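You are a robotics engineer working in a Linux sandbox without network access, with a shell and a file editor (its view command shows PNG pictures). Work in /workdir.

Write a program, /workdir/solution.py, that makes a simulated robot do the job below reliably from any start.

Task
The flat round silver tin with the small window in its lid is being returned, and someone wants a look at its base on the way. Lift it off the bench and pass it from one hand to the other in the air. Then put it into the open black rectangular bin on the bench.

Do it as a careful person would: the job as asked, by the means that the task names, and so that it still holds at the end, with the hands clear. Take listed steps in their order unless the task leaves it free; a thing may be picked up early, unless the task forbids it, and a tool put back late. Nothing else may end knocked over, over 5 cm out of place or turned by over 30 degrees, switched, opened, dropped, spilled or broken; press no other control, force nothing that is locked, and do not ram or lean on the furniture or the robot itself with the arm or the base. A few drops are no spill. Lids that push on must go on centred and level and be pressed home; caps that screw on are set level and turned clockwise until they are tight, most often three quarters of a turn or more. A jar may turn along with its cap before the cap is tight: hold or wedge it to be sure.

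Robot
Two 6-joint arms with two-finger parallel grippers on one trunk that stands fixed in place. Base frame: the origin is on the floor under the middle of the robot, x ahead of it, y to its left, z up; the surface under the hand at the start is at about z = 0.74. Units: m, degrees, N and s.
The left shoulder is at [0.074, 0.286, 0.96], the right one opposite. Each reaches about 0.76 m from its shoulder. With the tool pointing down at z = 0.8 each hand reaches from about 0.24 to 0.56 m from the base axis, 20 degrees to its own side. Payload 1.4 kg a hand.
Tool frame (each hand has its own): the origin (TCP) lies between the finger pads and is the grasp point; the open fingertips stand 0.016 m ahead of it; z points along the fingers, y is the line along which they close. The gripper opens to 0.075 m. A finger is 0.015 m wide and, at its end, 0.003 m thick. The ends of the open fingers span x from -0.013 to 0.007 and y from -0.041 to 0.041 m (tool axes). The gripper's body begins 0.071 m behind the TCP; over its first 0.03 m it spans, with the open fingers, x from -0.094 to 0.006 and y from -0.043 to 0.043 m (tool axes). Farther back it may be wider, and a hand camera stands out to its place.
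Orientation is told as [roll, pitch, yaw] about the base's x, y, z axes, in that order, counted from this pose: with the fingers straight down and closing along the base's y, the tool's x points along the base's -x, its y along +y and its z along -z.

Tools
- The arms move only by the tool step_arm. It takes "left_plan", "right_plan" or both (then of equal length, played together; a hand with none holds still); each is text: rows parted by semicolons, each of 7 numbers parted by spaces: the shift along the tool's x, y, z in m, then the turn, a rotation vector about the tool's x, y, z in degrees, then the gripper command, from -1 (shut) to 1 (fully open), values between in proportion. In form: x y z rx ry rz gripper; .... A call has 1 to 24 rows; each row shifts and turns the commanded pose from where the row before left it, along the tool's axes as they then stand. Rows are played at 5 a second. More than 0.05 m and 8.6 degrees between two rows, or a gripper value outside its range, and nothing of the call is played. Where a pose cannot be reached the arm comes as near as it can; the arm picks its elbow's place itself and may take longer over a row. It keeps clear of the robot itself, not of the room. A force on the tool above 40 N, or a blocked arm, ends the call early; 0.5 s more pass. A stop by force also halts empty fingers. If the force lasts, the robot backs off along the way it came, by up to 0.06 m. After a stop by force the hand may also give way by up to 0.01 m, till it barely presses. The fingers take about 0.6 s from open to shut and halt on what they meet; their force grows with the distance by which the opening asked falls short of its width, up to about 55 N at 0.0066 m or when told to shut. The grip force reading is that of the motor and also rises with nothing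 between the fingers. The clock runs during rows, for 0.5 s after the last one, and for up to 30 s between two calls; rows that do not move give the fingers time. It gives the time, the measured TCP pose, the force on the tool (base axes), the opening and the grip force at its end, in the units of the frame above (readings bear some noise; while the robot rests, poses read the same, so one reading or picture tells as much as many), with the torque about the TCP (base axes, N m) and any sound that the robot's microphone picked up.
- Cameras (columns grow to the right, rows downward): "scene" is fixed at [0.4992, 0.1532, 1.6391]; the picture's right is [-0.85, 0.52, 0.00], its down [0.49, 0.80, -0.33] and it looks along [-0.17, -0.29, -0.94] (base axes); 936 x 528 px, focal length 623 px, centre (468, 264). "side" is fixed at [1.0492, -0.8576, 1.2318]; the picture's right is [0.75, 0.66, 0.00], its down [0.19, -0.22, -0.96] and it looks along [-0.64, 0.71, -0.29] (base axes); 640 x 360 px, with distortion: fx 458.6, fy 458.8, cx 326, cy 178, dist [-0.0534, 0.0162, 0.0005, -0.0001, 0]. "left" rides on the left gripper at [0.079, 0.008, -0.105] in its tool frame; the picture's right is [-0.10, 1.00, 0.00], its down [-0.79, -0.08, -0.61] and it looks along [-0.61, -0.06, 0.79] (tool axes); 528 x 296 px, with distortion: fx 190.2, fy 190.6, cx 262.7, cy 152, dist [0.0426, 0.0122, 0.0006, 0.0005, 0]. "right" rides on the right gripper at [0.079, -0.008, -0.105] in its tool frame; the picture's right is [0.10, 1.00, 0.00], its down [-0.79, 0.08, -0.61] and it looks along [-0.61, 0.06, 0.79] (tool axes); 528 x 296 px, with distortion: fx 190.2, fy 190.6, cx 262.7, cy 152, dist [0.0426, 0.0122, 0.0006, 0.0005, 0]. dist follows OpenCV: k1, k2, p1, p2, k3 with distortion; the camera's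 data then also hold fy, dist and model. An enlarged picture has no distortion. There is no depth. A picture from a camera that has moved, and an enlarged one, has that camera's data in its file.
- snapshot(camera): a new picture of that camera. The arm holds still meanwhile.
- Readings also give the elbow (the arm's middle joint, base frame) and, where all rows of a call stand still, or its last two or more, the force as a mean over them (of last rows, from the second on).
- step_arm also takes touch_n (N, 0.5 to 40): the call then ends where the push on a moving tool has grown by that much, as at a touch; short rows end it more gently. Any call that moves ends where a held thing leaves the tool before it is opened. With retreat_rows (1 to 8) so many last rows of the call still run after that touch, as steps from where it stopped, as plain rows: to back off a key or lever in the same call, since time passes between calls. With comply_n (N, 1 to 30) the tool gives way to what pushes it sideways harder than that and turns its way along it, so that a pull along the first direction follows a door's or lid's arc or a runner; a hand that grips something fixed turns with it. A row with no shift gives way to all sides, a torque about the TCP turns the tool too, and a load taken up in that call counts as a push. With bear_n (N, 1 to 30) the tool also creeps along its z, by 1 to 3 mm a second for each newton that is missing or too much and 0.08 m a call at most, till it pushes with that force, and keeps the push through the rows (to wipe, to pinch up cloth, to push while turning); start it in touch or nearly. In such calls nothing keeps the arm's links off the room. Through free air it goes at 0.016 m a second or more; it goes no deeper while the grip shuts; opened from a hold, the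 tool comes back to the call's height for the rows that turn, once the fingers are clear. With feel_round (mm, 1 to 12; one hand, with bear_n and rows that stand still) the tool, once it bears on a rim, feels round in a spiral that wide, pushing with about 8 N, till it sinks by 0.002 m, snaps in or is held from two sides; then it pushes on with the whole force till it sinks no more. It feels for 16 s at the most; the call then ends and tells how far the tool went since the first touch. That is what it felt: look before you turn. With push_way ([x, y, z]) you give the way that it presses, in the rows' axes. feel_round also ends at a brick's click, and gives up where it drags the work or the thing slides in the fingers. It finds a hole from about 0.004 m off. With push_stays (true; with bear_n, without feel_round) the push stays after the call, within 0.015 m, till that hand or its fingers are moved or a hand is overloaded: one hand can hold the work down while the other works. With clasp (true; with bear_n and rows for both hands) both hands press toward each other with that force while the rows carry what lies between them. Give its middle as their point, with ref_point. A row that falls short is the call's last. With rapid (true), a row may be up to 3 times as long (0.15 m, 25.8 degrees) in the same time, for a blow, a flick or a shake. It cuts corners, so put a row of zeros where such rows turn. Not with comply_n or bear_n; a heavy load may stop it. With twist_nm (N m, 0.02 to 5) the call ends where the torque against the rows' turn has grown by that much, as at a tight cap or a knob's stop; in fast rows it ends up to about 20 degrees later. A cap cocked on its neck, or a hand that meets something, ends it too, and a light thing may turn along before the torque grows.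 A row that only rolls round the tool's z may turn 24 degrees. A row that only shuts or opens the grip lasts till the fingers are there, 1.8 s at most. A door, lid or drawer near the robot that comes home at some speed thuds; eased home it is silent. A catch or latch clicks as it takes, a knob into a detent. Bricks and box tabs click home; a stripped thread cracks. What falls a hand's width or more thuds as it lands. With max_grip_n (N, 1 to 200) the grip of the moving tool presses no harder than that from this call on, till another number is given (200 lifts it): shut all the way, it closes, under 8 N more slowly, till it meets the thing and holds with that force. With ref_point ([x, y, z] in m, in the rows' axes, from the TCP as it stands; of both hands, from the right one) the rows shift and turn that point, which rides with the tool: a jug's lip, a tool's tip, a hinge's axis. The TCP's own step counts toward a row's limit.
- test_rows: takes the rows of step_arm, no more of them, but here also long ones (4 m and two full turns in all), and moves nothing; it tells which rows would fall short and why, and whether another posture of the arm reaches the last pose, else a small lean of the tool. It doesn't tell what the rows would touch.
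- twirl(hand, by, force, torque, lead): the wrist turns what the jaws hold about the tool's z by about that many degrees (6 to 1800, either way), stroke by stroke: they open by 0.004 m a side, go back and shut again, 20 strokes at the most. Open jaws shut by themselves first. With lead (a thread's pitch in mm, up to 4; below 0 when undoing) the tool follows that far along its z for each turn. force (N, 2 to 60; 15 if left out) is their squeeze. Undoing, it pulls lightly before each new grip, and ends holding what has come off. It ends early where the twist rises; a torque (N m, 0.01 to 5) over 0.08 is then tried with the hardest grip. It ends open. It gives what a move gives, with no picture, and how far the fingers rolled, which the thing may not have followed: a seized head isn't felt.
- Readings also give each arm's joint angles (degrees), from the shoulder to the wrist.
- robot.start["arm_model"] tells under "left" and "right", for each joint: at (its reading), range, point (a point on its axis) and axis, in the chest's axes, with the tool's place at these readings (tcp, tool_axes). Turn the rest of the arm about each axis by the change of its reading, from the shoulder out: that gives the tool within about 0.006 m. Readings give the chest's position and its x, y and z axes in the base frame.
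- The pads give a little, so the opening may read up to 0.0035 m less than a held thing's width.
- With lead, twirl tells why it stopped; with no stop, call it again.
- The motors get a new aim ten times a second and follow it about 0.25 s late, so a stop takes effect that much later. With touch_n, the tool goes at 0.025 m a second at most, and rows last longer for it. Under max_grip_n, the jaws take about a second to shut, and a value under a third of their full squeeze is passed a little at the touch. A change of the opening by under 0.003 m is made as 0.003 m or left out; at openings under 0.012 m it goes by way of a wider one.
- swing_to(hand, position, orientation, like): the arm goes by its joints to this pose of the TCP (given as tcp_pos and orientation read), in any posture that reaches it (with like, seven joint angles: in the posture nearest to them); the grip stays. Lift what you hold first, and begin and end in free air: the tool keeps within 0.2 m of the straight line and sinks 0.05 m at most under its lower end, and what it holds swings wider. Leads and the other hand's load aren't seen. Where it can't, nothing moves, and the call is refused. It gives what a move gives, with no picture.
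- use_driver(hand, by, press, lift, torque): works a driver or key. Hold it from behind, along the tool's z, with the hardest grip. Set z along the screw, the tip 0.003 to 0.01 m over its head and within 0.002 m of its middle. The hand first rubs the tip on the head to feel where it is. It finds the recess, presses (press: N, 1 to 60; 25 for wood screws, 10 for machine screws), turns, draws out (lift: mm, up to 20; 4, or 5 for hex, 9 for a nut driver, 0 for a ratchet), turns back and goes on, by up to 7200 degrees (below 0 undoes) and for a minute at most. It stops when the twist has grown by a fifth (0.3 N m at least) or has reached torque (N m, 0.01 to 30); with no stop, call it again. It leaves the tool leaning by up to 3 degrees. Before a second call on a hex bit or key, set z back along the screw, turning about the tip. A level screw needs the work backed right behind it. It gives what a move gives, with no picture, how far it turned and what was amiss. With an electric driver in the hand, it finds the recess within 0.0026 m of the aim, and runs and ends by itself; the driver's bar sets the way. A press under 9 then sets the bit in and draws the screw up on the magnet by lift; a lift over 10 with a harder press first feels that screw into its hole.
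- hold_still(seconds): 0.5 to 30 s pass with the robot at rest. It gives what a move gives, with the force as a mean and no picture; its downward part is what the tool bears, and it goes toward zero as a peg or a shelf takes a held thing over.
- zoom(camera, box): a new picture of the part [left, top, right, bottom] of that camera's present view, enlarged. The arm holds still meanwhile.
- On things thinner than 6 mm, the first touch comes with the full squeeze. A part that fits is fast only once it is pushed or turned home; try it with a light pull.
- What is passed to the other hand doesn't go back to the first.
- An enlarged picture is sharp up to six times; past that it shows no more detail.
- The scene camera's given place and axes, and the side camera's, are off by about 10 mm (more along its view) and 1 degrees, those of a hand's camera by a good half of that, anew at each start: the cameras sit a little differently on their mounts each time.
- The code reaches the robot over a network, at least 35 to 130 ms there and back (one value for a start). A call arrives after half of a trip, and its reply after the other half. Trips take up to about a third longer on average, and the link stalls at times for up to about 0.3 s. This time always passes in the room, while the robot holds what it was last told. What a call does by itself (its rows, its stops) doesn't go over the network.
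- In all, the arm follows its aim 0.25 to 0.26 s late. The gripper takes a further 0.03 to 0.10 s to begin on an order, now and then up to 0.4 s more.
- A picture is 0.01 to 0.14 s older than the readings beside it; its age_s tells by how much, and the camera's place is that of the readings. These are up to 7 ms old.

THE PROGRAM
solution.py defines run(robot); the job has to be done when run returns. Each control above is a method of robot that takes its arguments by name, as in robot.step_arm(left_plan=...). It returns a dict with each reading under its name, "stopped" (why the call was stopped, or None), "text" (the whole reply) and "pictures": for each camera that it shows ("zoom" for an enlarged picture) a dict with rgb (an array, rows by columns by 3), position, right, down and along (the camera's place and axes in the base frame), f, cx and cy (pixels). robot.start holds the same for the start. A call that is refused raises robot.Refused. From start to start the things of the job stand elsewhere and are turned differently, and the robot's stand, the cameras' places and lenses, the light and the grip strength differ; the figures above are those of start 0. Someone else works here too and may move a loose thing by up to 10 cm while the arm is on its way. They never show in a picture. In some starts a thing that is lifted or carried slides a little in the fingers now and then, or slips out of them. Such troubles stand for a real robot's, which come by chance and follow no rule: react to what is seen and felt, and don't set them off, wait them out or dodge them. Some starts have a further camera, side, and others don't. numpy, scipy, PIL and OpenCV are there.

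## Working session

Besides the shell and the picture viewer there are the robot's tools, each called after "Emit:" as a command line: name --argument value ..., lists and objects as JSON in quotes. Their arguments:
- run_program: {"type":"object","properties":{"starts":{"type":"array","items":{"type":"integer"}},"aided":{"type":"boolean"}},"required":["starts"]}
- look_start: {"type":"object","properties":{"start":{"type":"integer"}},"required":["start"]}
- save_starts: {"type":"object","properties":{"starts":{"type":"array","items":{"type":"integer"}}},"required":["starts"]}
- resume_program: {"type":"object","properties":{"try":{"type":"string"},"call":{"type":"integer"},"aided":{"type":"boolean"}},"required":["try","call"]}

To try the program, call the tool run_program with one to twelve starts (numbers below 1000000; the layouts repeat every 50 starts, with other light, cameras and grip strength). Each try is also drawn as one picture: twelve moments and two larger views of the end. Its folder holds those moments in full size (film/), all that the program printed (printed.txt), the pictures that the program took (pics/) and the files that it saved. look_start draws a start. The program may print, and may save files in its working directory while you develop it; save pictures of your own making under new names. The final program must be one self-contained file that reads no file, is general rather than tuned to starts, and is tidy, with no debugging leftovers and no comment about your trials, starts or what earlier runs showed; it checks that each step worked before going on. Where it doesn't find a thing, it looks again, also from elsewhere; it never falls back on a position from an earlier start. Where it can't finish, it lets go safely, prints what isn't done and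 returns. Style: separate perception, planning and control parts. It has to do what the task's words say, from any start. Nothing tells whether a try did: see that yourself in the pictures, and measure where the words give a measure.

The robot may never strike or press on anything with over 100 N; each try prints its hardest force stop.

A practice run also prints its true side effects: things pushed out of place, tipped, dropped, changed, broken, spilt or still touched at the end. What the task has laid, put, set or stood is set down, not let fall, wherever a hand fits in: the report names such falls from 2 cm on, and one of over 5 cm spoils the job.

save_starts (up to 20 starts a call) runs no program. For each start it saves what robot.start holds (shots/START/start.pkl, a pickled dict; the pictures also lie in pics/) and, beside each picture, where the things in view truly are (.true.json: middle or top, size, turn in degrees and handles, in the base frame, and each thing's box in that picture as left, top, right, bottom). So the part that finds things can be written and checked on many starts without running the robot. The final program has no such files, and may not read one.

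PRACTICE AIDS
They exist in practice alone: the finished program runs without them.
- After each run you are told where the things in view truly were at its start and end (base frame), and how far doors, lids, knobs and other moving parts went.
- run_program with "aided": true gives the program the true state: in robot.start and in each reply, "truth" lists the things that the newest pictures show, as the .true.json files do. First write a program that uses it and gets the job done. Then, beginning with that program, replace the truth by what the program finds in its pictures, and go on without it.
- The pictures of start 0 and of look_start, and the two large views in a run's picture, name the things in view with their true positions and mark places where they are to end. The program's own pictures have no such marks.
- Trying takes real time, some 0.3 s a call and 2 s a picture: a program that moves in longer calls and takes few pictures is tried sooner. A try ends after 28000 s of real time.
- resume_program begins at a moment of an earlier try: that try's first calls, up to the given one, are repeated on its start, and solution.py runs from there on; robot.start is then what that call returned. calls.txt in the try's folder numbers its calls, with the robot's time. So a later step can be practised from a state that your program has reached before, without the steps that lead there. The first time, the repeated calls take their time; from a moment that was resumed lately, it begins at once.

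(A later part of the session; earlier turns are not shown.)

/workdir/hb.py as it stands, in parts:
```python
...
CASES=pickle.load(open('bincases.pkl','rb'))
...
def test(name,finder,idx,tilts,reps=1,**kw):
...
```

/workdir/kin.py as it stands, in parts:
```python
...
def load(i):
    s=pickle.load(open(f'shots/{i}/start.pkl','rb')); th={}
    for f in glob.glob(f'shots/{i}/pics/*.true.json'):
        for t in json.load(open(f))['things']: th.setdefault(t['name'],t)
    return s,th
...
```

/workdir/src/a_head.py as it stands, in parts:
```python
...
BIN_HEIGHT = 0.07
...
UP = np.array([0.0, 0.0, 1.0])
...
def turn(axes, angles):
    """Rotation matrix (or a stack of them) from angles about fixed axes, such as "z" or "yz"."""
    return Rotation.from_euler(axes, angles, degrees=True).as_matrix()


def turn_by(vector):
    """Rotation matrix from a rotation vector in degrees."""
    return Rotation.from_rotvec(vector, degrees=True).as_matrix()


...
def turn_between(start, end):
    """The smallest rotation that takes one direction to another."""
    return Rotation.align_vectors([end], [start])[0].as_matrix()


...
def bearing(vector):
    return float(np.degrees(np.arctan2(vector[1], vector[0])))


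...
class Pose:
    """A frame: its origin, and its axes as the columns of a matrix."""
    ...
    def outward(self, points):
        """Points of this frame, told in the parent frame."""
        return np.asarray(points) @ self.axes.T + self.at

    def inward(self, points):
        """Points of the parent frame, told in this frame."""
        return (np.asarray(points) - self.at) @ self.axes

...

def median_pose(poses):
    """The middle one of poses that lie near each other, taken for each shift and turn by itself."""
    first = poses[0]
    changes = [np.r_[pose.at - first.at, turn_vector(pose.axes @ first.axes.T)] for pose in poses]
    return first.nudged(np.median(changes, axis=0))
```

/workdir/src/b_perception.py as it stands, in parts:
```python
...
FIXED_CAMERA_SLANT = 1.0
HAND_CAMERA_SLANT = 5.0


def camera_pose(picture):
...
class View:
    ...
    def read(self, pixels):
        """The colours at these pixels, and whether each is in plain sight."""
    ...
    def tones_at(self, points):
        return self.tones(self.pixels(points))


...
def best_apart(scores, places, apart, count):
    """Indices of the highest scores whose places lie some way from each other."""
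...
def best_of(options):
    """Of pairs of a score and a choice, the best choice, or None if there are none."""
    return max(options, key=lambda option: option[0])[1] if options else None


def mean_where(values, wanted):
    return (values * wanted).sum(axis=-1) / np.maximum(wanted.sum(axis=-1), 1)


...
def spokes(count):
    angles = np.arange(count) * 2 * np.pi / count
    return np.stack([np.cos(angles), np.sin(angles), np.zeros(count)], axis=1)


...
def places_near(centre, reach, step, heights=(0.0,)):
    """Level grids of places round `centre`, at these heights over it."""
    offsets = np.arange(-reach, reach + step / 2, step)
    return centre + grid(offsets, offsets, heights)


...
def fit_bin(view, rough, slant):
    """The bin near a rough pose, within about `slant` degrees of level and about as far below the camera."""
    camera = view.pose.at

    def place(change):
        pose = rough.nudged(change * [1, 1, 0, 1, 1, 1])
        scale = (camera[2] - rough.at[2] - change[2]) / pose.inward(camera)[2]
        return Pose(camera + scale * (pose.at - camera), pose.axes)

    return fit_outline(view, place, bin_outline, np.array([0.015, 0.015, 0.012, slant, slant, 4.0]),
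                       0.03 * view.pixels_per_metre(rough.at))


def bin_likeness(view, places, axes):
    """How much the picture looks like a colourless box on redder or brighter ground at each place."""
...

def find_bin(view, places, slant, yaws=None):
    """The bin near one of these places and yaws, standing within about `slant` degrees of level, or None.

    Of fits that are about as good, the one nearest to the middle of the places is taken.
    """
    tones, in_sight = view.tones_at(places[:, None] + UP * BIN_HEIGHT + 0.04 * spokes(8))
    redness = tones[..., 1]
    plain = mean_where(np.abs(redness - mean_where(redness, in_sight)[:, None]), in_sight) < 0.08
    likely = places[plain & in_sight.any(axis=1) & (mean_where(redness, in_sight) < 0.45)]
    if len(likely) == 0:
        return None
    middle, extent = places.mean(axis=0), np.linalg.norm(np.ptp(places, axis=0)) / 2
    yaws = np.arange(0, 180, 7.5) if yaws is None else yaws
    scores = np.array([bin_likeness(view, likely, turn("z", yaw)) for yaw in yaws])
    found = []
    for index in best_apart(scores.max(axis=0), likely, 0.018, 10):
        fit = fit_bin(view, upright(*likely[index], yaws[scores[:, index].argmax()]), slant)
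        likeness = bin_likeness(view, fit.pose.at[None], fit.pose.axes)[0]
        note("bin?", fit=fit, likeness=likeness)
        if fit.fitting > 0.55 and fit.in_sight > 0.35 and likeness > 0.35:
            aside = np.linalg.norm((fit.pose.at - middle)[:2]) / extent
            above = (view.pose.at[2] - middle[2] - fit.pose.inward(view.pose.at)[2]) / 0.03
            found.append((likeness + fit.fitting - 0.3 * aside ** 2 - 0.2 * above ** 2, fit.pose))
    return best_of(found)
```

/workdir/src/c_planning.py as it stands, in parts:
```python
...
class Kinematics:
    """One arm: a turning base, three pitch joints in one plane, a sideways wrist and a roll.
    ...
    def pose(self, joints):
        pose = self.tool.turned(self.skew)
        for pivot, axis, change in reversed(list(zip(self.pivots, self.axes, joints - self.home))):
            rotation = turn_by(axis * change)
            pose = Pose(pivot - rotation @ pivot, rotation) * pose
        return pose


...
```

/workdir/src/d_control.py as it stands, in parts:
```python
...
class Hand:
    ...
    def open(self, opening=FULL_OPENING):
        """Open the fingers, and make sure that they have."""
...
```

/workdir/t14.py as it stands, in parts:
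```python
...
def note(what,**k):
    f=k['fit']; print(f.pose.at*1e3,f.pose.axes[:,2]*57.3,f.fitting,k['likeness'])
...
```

```bash
cd /workdir && python3 - <<'EOF'
p='/workdir/src/b_perception.py'; s=open(p).read()
i=s.index('def find_bin(')
s=s[:i]+'''def guess_bin(view, places, yaws, tip, count):
    """The likeliest few poses of the bin among these places and yaws, all seen as moved by the pose `tip`."""
    tones, in_sight = view.tones_at(tip.outward(places[:, None] + UP * BIN_HEIGHT + 0.04 * spokes(8)))
    redness = mean_where(tones[..., 1], in_sight)
    plain = mean_where(np.abs(tones[..., 1] - redness[:, None]), in_sight) < 0.08
    likely = tip.outward(places[plain & in_sight.any(axis=1) & (redness < 0.45)])
    if len(likely) == 0:
        return []
    turns = tip.axes @ turn("z", yaws[:, None])
    scores = np.array([bin_likeness(view, likely, axes) for axes in turns])
    return [Pose(likely[index], turns[scores[:, index].argmax()])
            for index in best_apart(scores.max(axis=0), likely, 0.018, count)]


def find_bin(view, places, yaws, slant, wrist=None):
    """The bin near one of these places and yaws, standing within about `slant` degrees of level, or None.

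    Given the `wrist` that carries the camera, it is also sought as a hand that is far askew would see it.
    Of fits that are about as good, the one nearest to the middle of the places is taken.
    """
    pivot = view.pose.at if wrist is None else wrist
    tips = [np.zeros(3)] if wrist is None else [np.zeros(3), *(FAR_ASKEW * spokes(6))]
    found = []
    for tip in tips:
        for rough in guess_bin(view, places, yaws, turn_about(pivot, turn_by(tip)), 3 if tip.any() else 10):
            fit = fit_bin(view, rough, slant)
            likeness = bin_likeness(view, fit.pose.at[None], fit.pose.axes)[0]
            note("bin?", fit=fit, likeness=likeness)
            if fit.fitting > 0.55 and fit.in_sight > 0.35 and likeness > 0.35:
                levelled = turn_about(pivot, turn_between(fit.pose.axes[:, 2], UP)).outward(fit.pose.at)
                off = levelled - places.mean(axis=0)
                aside = 2 * np.linalg.norm(off[:2]) / np.linalg.norm(np.ptp(places, axis=0))
                found.append((likeness + fit.fitting - 0.3 * aside ** 2 - 0.2 * (off[2] / 0.03) ** 2, fit.pose))
    return best_of(found)
'''
s=s.replace('''    """The bin near a rough pose, within about `slant` degrees of level and about as far below the camera."""''','''    """The bin near a rough pose: within about `slant` degrees of its tilt, and about as far below the camera."""''')
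s=s.replace("scale = (camera[2] - rough.at[2] - change[2]) / pose.inward(camera)[2]","scale = (rough.inward(camera)[2] - change[2]) / pose.inward(camera)[2]")
s=s.replace("HAND_CAMERA_SLANT = 5.0\n","HAND_CAMERA_SLANT = 5.0\nFAR_ASKEW = 9.0\n")
open(p,'w').write(s)
p='/workdir/src/a_head.py'; s=open(p).read()
s=s.replace('''def median_pose''','''def turn_about(pivot, rotation):
    """The pose that turns things about this point."""
    return Pose(pivot - rotation @ pivot, rotation)


def median_pose''')
open(p,'w').write(s)
p='/workdir/src/c_planning.py'; s=open(p).read()
old='''            rotation = turn_by(axis * change)
            pose = Pose(pivot - rotation @ pivot, rotation) * pose
'''
assert old in s
s=s.replace(old,'''            pose = turn_about(pivot, turn_by(axis * change)) * pose
''')
open(p,'w').write(s)
EOF
cat > t65.py <<'EOF'
from hb import *
seen=set(); OV=[]
for i,c in enumerate(CASES):
    if c['run'][:3]>='034' and c['run'] not in seen: seen.add(c['run']); OV.append(i)
CL=[i for i,c in enumerate(CASES) if c['run'][:3]>='033' and c['rel'][2]<.178]
st=pickle.load(open('shots/601/start.pkl','rb')); W=Kinematics(st,'left').wrist_in_tool; print(W*1e3)
def new(wrist,stages=((0.05,8),(0.13,45))):
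    def f(v,guess,reading):
        yaw=bearing(guess.axes[:,0])
        for reach,y in stages:
            seen=find_bin(v,places_near(guess.at,reach,0.01),yaw+(np.arange(-8,9,4) if y==8 else np.arange(-45,46,7.5)),5.0,reading.outward(W) if wrist else None)
            if seen: return seen
    return f
if __name__=='__main__':
    test('new',new(1),OV,[4,8,12,16],reps=4)
    test('new moved',new(1),OV,[6],reps=4,off=.05,dyaw=20)
    test('new close',new(0,((.05,8),)),CL,[2,5],reps=2,off=.005)
    test('new close .03',new(0,((.03,8),)),CL,[2,5],reps=2,off=.005)
EOF
time python3 t65.py
```

```text
[ -44.    -0.  -166.3]
new tilt  4: n 48 none 0  >10mm 2  >20mm 0  med 0.8 p90 7.6  tilt p90 1.5  2.0s [('34660:50', 18)]
new tilt  8: n 48 none 0  >10mm 2  >20mm 0  med 0.6 p90 3.8  tilt p90 0.8  1.7s []
new tilt 12: n 48 none 0  >10mm 2  >20mm 0  med 0.8 p90 4.5  tilt p90 0.9  1.7s []
new tilt 16: n 48 none 0  >10mm 3  >20mm 1  med 0.9 p90 7.3  tilt p90 1.4  1.5s [('34651:44', 31)]
new moved tilt  6: n 48 none 0  >10mm 5  >20mm 3  med 0.7 p90 9.2  tilt p90 1.9  1.9s [('34652:44', 28), ('34657:44', 18), ('34660:50', 25), ('34660:50', 27)]
new close tilt  2: n 116 none 1  >10mm 1  >20mm 0  med 0.3 p90 2.6  tilt p90 0.7  0.8s [('34651:48', 15), ('34679:55', -1)]
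new close tilt  5: n 116 none 0  >10mm 3  >20mm 0  med 0.4 p90 4.0  tilt p90 0.9  0.8s [('34651:48', 16), ('34679:55', 17)]
new close .03 tilt  2: n 116 none 0  >10mm 2  >20mm 0  med 0.3 p90 4.1  tilt p90 0.7  0.7s [('34651:48', 15), ('34679:55', 17)]
new close .03 tilt  5: n 116 none 1  >10mm 4  >20mm 1  med 0.4 p90 3.3  tilt p90 0.9  0.6s [('34601:51', 24), ('34651:48', 15), ('34679:55', -1), ('34679:55', 17)]
real	6m17.898s
user	11m46.799s
sys	0m34.395s
```

```bash
cd /workdir && ls && wc -l src/* && cat build.sh && cat src/a_head.py
```

```text
allcases.pkl
bincases.pkl
binset.py
build.sh
cand.py
devlib.py
dv.sh
exp1.py
fault_blind.py
fault_giveup.py
fault_left.py
fault_pass.py
fault_show.py
final_v1.py
final_v2.py
fing.py
hb.py
kin.py
lib.py
mkall.py
mkbin.py
mkbin.txt
mont.py
passset.py
pics
placecases.pkl
pm.py
pm2.py
runs
shots
solution.py
src
src_bak010
src_bak015
src_bak022
src_bak030
st.py
start0
summ.py
t1.py
t10.py
t11.py
t12.py
t13.py
t14.py
t15.py
t16.py
t17.py
t18.py
t19.py
t2.py
t20.py
t21.py
t22.py
t23.py
t24.py
t25.py
t26.py
t27.py
t28.py
t29.py
t3.py
t30.py
t31.py
t32.py
t33.py
t34.py
t35.py
t36.py
t37.py
t38.py
t39.py
t4.py
t40.py
t41.py
t42.py
t43.py
t44.py
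t45.py
t46.py
t47.py
t48.py
t49.py
t5.py
t50.py
t51.py
t52.py
t53.py
t54.py
t55.py
t56.py
t57.py
t58.py
t59.py
t6.py
t60.py
t61.py
t62.py
t63.py
t64.py
t65.py
t7.py
t8.py
t9.py
th.py
tk.py
tp1.py
tp2.py
tp3.py
tp4.py
tpl.py
viz
  116 src/a_head.py
  518 src/b_perception.py
  337 src/c_planning.py
  161 src/d_control.py
  320 src/e_job.py
   64 src/z_dev.py
 1516 total
#!/bin/bash
# build.sh dev|final
cd /workdir
if [ "$1" = dev ]; then cat src/[a-e]_*.py src/z_dev.py > solution.py
else cat src/[a-e]_*.py | grep -v '^\s*note(' > solution.py; fi
python3 -c "import ast;ast.parse(open('solution.py').read())" && wc -l solution.py
"""Lift the silver tin, show its base, pass it to the other hand and lay it in the black bin."""

from dataclasses import dataclass
from itertools import product

import cv2
import numpy as np
from scipy.spatial import cKDTree
from scipy.spatial.transform import Rotation

# Sizes in metres, angles in degrees unless a name says otherwise.
BENCH_Z = 0.74
TIN_RADIUS = 0.033
TIN_HEIGHT = 0.025
WINDOW_RADIUS = 0.0198
BIN_HALF = np.array([0.07, 0.10])
BIN_HEIGHT = 0.07
BIN_WALL = 0.004
BIN_FLOOR = 0.004
FULL_OPENING = 0.075

UP = np.array([0.0, 0.0, 1.0])
POINTING_DOWN = np.diag([-1.0, 1.0, -1.0])


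# ======================================================================================
# Geometry
# ======================================================================================

def unit(vectors):
    return vectors / np.linalg.norm(vectors, axis=-1, keepdims=True)


def turn(axes, angles):
    """Rotation matrix (or a stack of them) from angles about fixed axes, such as "z" or "yz"."""
    return Rotation.from_euler(axes, angles, degrees=True).as_matrix()


def turn_by(vector):
    """Rotation matrix from a rotation vector in degrees."""
    return Rotation.from_rotvec(vector, degrees=True).as_matrix()


def turn_vector(matrix):
    return Rotation.from_matrix(matrix).as_rotvec(degrees=True)


def turn_between(start, end):
    """The smallest rotation that takes one direction to another."""
    return Rotation.align_vectors([end], [start])[0].as_matrix()


def angle_between(a, b):
    return float(np.degrees(np.arccos(np.clip(unit(a) @ unit(b), -1.0, 1.0))))


def bearing(vector):
    return float(np.degrees(np.arctan2(vector[1], vector[0])))


@dataclass(frozen=True)
class Pose:
    """A frame: its origin, and its axes as the columns of a matrix."""

    at: np.ndarray
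    axes: np.ndarray

    def __mul__(self, other):
        return Pose(self.outward(other.at), self.axes @ other.axes)

    def inverse(self):
        return Pose(-self.axes.T @ self.at, self.axes.T)

    def outward(self, points):
        """Points of this frame, told in the parent frame."""
        return np.asarray(points) @ self.axes.T + self.at

    def inward(self, points):
        """Points of the parent frame, told in this frame."""
        return (np.asarray(points) - self.at) @ self.axes

    def shifted(self, shift):
        return Pose(self.at + shift, self.axes)

    def turned(self, rotation):
        """Turned about its own axes."""
        return Pose(self.at, self.axes @ rotation)

    def nudged(self, change):
        """Shifted by change[:3] and turned about its origin by change[3:], in the parent's axes."""
        return Pose(self.at + change[:3], turn_by(change[3:]) @ self.axes)

    def toward(self, other, share):
        swing = turn_vector(other.axes @ self.axes.T)
        return self.nudged(share * np.r_[other.at - self.at, swing])

    def gap_to(self, other):
        """Distance and angle to another pose."""
        swing = turn_vector(other.axes @ self.axes.T)
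        return float(np.linalg.norm(other.at - self.at)), float(np.linalg.norm(swing))


def upright(x, y, z, yaw=0.0):
    return Pose(np.array([x, y, z], float), turn("z", yaw))


def turn_about(pivot, rotation):
    """The pose that turns things about this point."""
    return Pose(pivot - rotation @ pivot, rotation)


def median_pose(poses):
    """The middle one of poses that lie near each other, taken for each shift and turn by itself."""
    first = poses[0]
    changes = [np.r_[pose.at - first.at, turn_vector(pose.axes @ first.axes.T)] for pose in poses]
    return first.nudged(np.median(changes, axis=0))
```

```bash
cd /workdir && cat src/e_job.py
```

```text
# ======================================================================================
# The job
# ======================================================================================

ATTEMPTS = 12
# A hand camera that is some degrees off its reading sees the bench this much higher or lower.
SEEMING_HEIGHTS = (-0.03, -0.015, 0.0, 0.015, 0.03)


class Job:
    """The steps in their order. After a setback it goes on from wherever the tin then is."""

    def __init__(self, robot):
        self.robot = robot
        self.hands = [Hand(robot, side) for side in ("right", "left")]
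        self.bin = None
        self.free_spots = []
        self.dead_ends = []
        self.lid_up = True
        self.lifted = self.shown = self.placed = False
        self.taker = None

    @property
    def holder(self):
        return next((hand for hand in self.hands if hand.held is not None), None)

    def do(self):
        if self.persist(self.carry_on, ATTEMPTS):
            print("Done: the tin was passed from hand to hand and lies in the bin.")
        else:
            self.persist(self.draw_back, 3)
            self.tell_what_is_left()

    def persist(self, work, attempts):
        """Take the work up again after each setback; tell whether it got done."""
        for _ in range(attempts):
            try:
                work()
                return True
            except (Setback, self.robot.Refused) as setback:
                note("SETBACK", why=setback)
                print(f"Setback: {setback}.")
            except Impasse as impasse:
                print(f"Can't go on: {impasse}.")
                break
        return False

    def carry_on(self):
        if self.holder is None:
            tin_at = self.survey()
            self.placed = self.taker is not None and lies_in(self.bin, tin_at)
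            if not self.placed:
                self.pick_up(tin_at)
        if not self.placed:
            if not self.shown:
                self.show_base()
            if self.taker is None:
                self.pass_over()
            self.put_in_bin()
        self.park()

    def park(self):
        for hand in self.hands:
            hand.park()

    # ---- Looking --------------------------------------------------------------------

    def views(self):
        """Pictures of the bench from one place after another, each with how far it may be out of level."""
        self.park()
        for camera in ("scene", "side"):
            if camera in self.robot.start["pictures"]:
                picture = self.robot.snapshot(camera=camera)["pictures"][camera]
                yield View(picture, camera_pose(picture)), FIXED_CAMERA_SLANT
        for hand in self.hands:
            for lookout in LOOKOUTS:
                hand.travel(hand.arm.own(lookout))
                yield hand.look(), HAND_CAMERA_SLANT
            hand.park()

    def spot_tin(self, view, places, slant):
        """The tin lying flat near one of these places, or None. Once handled, it may lie on its lid."""
        for lid_up in (True, False) if self.lifted else (True,):
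            tin = find_tin(view, places, slant, lid_up)
            if tin:
                self.lid_up = lid_up
                return tin
        return None

    def survey(self):
        """Find the bin and, unless a hand holds it, the tin; tell roughly where the tin lies."""
        places = bench_places(0.005, TIN_HEIGHT / 2)
        for dead_end in self.dead_ends:
            places = places[np.linalg.norm(places - dead_end, axis=1) > 0.06]
        bin_pose = tin_at = None
        for view, slant in self.views():
            seen = bin_pose is None and find_bin(view, view.near(bench_places(0.01, 0.0)), slant)
            if seen:
                self.bin = bin_pose = upright(*on_bench(view, seen.at, 0.0), bearing(seen.axes[:, 0]))
            if self.holder is None and tin_at is None:
                seen = self.spot_tin(view, view.near(places), slant)
                tin_at = on_bench(view, seen.at, TIN_HEIGHT / 2) if seen else None
            note("survey", bin=bin_pose, tin=tin_at, lid_up=self.lid_up)
            if bin_pose and (self.holder or tin_at is not None):
                return tin_at
        raise Impasse("no tin is to be seen lying within reach" if bin_pose else "the bin is nowhere to be seen")

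    def dead_end(self, place, why):
        """A setback after which the tin is no longer sought at this place."""
        self.dead_ends.append(place)
        return Setback(why)

    # ---- Picking up -----------------------------------------------------------------

    def choose_hand(self, tin_at):
        """A hand that reaches the tin, with its way to it. Once passed, the tin stays with the taker."""
        def detour(hand):
            return np.linalg.norm(tin_at - hand.arm.base) - np.linalg.norm(self.bin.at - hand.arm.base)

        for hand in [self.taker] if self.taker else sorted(self.hands, key=detour):
            pick = plan_pick(hand.arm, tin_at, self.bin, [], rough=True)
            if pick:
                return hand, pick
        raise self.dead_end(tin_at, "what looks like the tin lies out of reach")

    def size_up(self, hand, pick, rough):
        """From the overlook, or else from beside it, tell where the tin truly lies and how to take it."""
        for aside in ([0.0, 0.0, 0.0], [-0.02, 0.05, 0.03], [-0.02, -0.05, 0.03]):
            hand.travel(pick.overlook(rough).shifted(turn("z", pick.heading) @ aside))
            view = hand.look()
            seen = self.spot_tin(view, places_near(rough, 0.13, 0.005, SEEMING_HEIGHTS), HAND_CAMERA_SLANT)
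            if seen:
                break
        else:
            raise self.dead_end(rough, "the tin is not where it was seen")
        clutter = seen.inward(find_clutter(view, seen))
        tin = hand.level_by(seen)
        if np.linalg.norm(tin.at - rough) < 0.05:
            self.bin = self.bin.shifted(tin.at - rough)
        pick = plan_pick(hand.arm, tin.at, self.bin, tin.outward(clutter))
        note("size up", hand=hand, tin=tin, bin=self.bin, clutter=len(clutter), pick=pick, lid_up=self.lid_up)
        if pick is None:
            raise Setback("there is no way to the tin")
        return tin.at, pick

    def line_up(self, hand, pick, tin_at):
        """Hover before the tin till two looks agree on where it lies; tell where that is."""
        for glance in range(4):
            hand.settle(pick.hover(tin_at), 0.003, 0.7)
            seen = find_tin(hand.look(), places_near(tin_at, 0.02, 0.004), HAND_CAMERA_SLANT, self.lid_up)
            if seen is None or np.linalg.norm(seen.at - tin_at) > 0.02:
                break
            before, tin_at = tin_at, hand.level_by(seen).at
            note("line up", hand=hand, tin=tin_at)
            if glance > 0 and np.linalg.norm(tin_at - before) < 0.003:
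                return tin_at
            hand.wait(0.5)
        raise Setback("the tin has moved")

    def pick_up(self, rough):
        hand, pick = self.choose_hand(rough)
        for other in self.hands:
            if other is not hand:
                other.park()
        tin_at, pick = self.size_up(hand, pick, rough)
        hand.travel(pick.overlook(tin_at))
        tin_at = self.line_up(hand, pick, tin_at)
        hand.settle(pick.grip(tin_at), 0.004, 0.25, corrections=5)
        hand.grasp(hand.pose.inverse() * upright(*tin_at, pick.heading), 2 * TIN_RADIUS)
        self.lifted = True
        self.free_spots = [tin_at * [1, 1, 0] + UP * BENCH_Z]
        hand.slide(hand.pose.shifted(0.04 * UP), 0.5)
        hand.slide(pick.overlook(tin_at), 0.7)
        hand.look()

    # ---- Showing and passing --------------------------------------------------------

    def show_base(self):
        hand = self.holder
        hand.rise()
        if self.lid_up:
            hand.travel(plan_showing(hand.arm, hand.held))
        hand.wait(2.0)
        self.shown = True

    def receive(self, giver, taker, way):
        """Bring the taking hand to the tin, looking again on the way, and shut it there."""
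        taker.travel(way.overlook())
        seen = find_offered_tin(taker.look(), way.tin, giver.held, 0.04)
        if seen:
            # From afar, the taker's skew spoils its view along the lid as much as the readings are off.
            way.tin = Pose(way.tin.outward(way.tin.inward(seen.at) * [0.5, 0.5, 1.0]), way.tin.axes)
        taker.slide(way.grip(IN_LINE))
        try:
            for short, reach, pace in ((0.045, 0.03, 0.4), (0.015, 0.02, 0.4), (0.003, 0.015, 0.25)):
                taker.settle(way.grip(short), 0.006, pace)
                way.tin = find_offered_tin(taker.look(), way.tin, giver.held, reach) or way.tin
            taker.settle(way.grip(), 0.003, 0.25)
            taker.grasp(Pose(taker.pose.inward(way.tin.at), way.in_tin.axes.T), TIN_HEIGHT)
        except Setback:
            taker.open()
            taker.slide(way.grip(IN_LINE), 0.5)
            raise

    def pass_over(self):
        giver = self.holder
        taker = next(hand for hand in self.hands if hand is not giver)
        taker.park()
        giver.wait(0.5)
        way = plan_passing(giver.arm, taker.arm, giver.held, self.bin)
        giver.travel(way.tin * giver.held.inverse())
        giver.look()
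        giver.wait(0.5)
        way.tin = giver.pose * giver.held
        note("passing", tin=way.tin)
        self.free_spots.append(way.tin.at * [1, 1, 0] + UP * BENCH_Z)
        self.receive(giver, taker, way)
        self.taker = taker
        away = (giver.pose * giver.held).axes @ [-0.06, 0.0, 0.04]
        giver.open()
        giver.slide(giver.pose.shifted(away), 0.5)
        giver.park()
        taker.wait(0.5)

    # ---- Putting down ---------------------------------------------------------------

    def plan_way_down(self, hand, spots):
        placing = plan_placing(hand.arm, self.bin, spots, hand.held, hand.opening, hand.pose)
        if placing is None:
            raise Setback("there is no way to set the tin down")
        note("placing", tool=self.bin * placing.tool, held=hand.held)
        return placing

    def spot_bin(self, view):
        """The bin in a hand camera's view: about where it was last seen, else farther off, else None."""
        yaw = bearing(self.bin.axes[:, 0])
        for reach, yaws in ((0.05, np.arange(-8, 9, 4)), (0.13, np.arange(-45, 46, 7.5))):
            seen = find_bin(view, places_near(self.bin.at, reach, 0.01), HAND_CAMERA_SLANT, yaw + yaws)
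            if seen:
                return seen
        return None

    def sight_bin(self, hand):
        """From where all of the bin is in sight, or else from higher up, learn where it stands for this hand."""
        self.bin = self.bin.shifted((BENCH_Z - self.bin.at[2]) * UP)
        view, tool = hand.look(), hand.pose
        station = self.plan_way_down(hand, BIN_SPOTS).station(self.bin, LOOKING_DISTANCE)
        hand.travel(plan_overview(hand.arm, self.bin, station, lambda points: view.tones_at(tool.outward(points))[1]))
        seen = self.spot_bin(hand.look())
        if seen is None:
            hand.slide(hand.pose.shifted(np.array([-0.02, 0.0, 0.06])))
            seen = self.spot_bin(hand.look())
        if seen is None:
            self.survey()
            raise Setback("the bin was not where it had been seen")
        self.bin = hand.level_by(seen)
        note("follow bin", hand=hand, bin=self.bin)

    def close_in(self, hand, placing):
        """Come down to just over the rim, looking on the way; no single look decides where the bin stands."""
        sightings = [self.bin]
        for distance in (RIM_DISTANCE + 0.05, RIM_DISTANCE + 0.025, RIM_DISTANCE):
            hand.settle(placing.station(self.bin, distance), 0.005, 0.7)
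            seen = self.spot_bin(hand.look())
            if seen is None:
                continue
            if self.bin.gap_to(seen)[0] > 0.04:
                raise Setback("the bin is not where it was a moment ago")
            sightings.append(hand.level_by(seen))
            self.bin = median_pose(sightings)
            note("follow bin", hand=hand, seen=sightings[-1], bin=self.bin)

    def set_down(self, hand, placing, doubt):
        """Lower the tin onto ground whose height is in `doubt` by so much, let it go and draw the hand out."""
        hand.settle(placing.station(self.bin, RIM_DISTANCE), 0.003, 0.7)
        hand.settle(placing.station(self.bin, 0.03), 0.005, 0.35, corrections=2)
        overreach = hand.settle(placing.station(self.bin, 0).shifted(-0.004 * UP), doubt, 0.15, corrections=1)
        note("down", gap=hand.pose.at - placing.station(self.bin, 0).at, overreach=overreach)
        hand.slide(hand.pose.shifted(-0.6 * overreach), 0.5)
        hand.open(placing.opening)
        hand.slide(placing.station(self.bin, 0.05), 0.2)
        hand.slide(placing.station(self.bin, LOOKING_DISTANCE), 0.6)

    def put_in_bin(self):
        hand = self.holder
        hand.rise()
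        self.sight_bin(hand)
        placing = self.plan_way_down(hand, BIN_SPOTS)
        hand.travel(placing.station(self.bin, LOOKING_DISTANCE))
        self.close_in(hand, placing)
        self.set_down(hand, placing, 0.008)
        view = hand.look()
        bin_pose = self.spot_bin(view)
        tin = bin_pose and self.spot_tin(view, bin_pose.outward(BIN_SPOTS + UP * TIN_HEIGHT / 2), HAND_CAMERA_SLANT)
        note("check", tin=tin)
        if tin is None or not lies_in(bin_pose, tin.at):
            raise Setback("the tin is not yet seen in the bin")
        self.placed = True

    def draw_back(self):
        """Lay a held tin on a free part of the bench, and take the hands away."""
        self.park()
        hand = self.holder
        if hand:
            placing = self.plan_way_down(hand, self.bin.inward(self.free_spots))
            hand.travel(placing.station(self.bin, LOOKING_DISTANCE))
            self.set_down(hand, placing, 0.022)
            hand.park()

    def tell_what_is_left(self):
        steps = {"lifting the tin": self.lifted, "showing its base": self.shown,
                 "passing it to the other hand": self.taker is not None,
                 "putting it in the bin": self.placed, "letting it go": self.holder is None}
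        print("Not done:", ", ".join(step for step, done in steps.items() if not done) or "drawing the hands back")


def run(robot):
    Job(robot).do()
```

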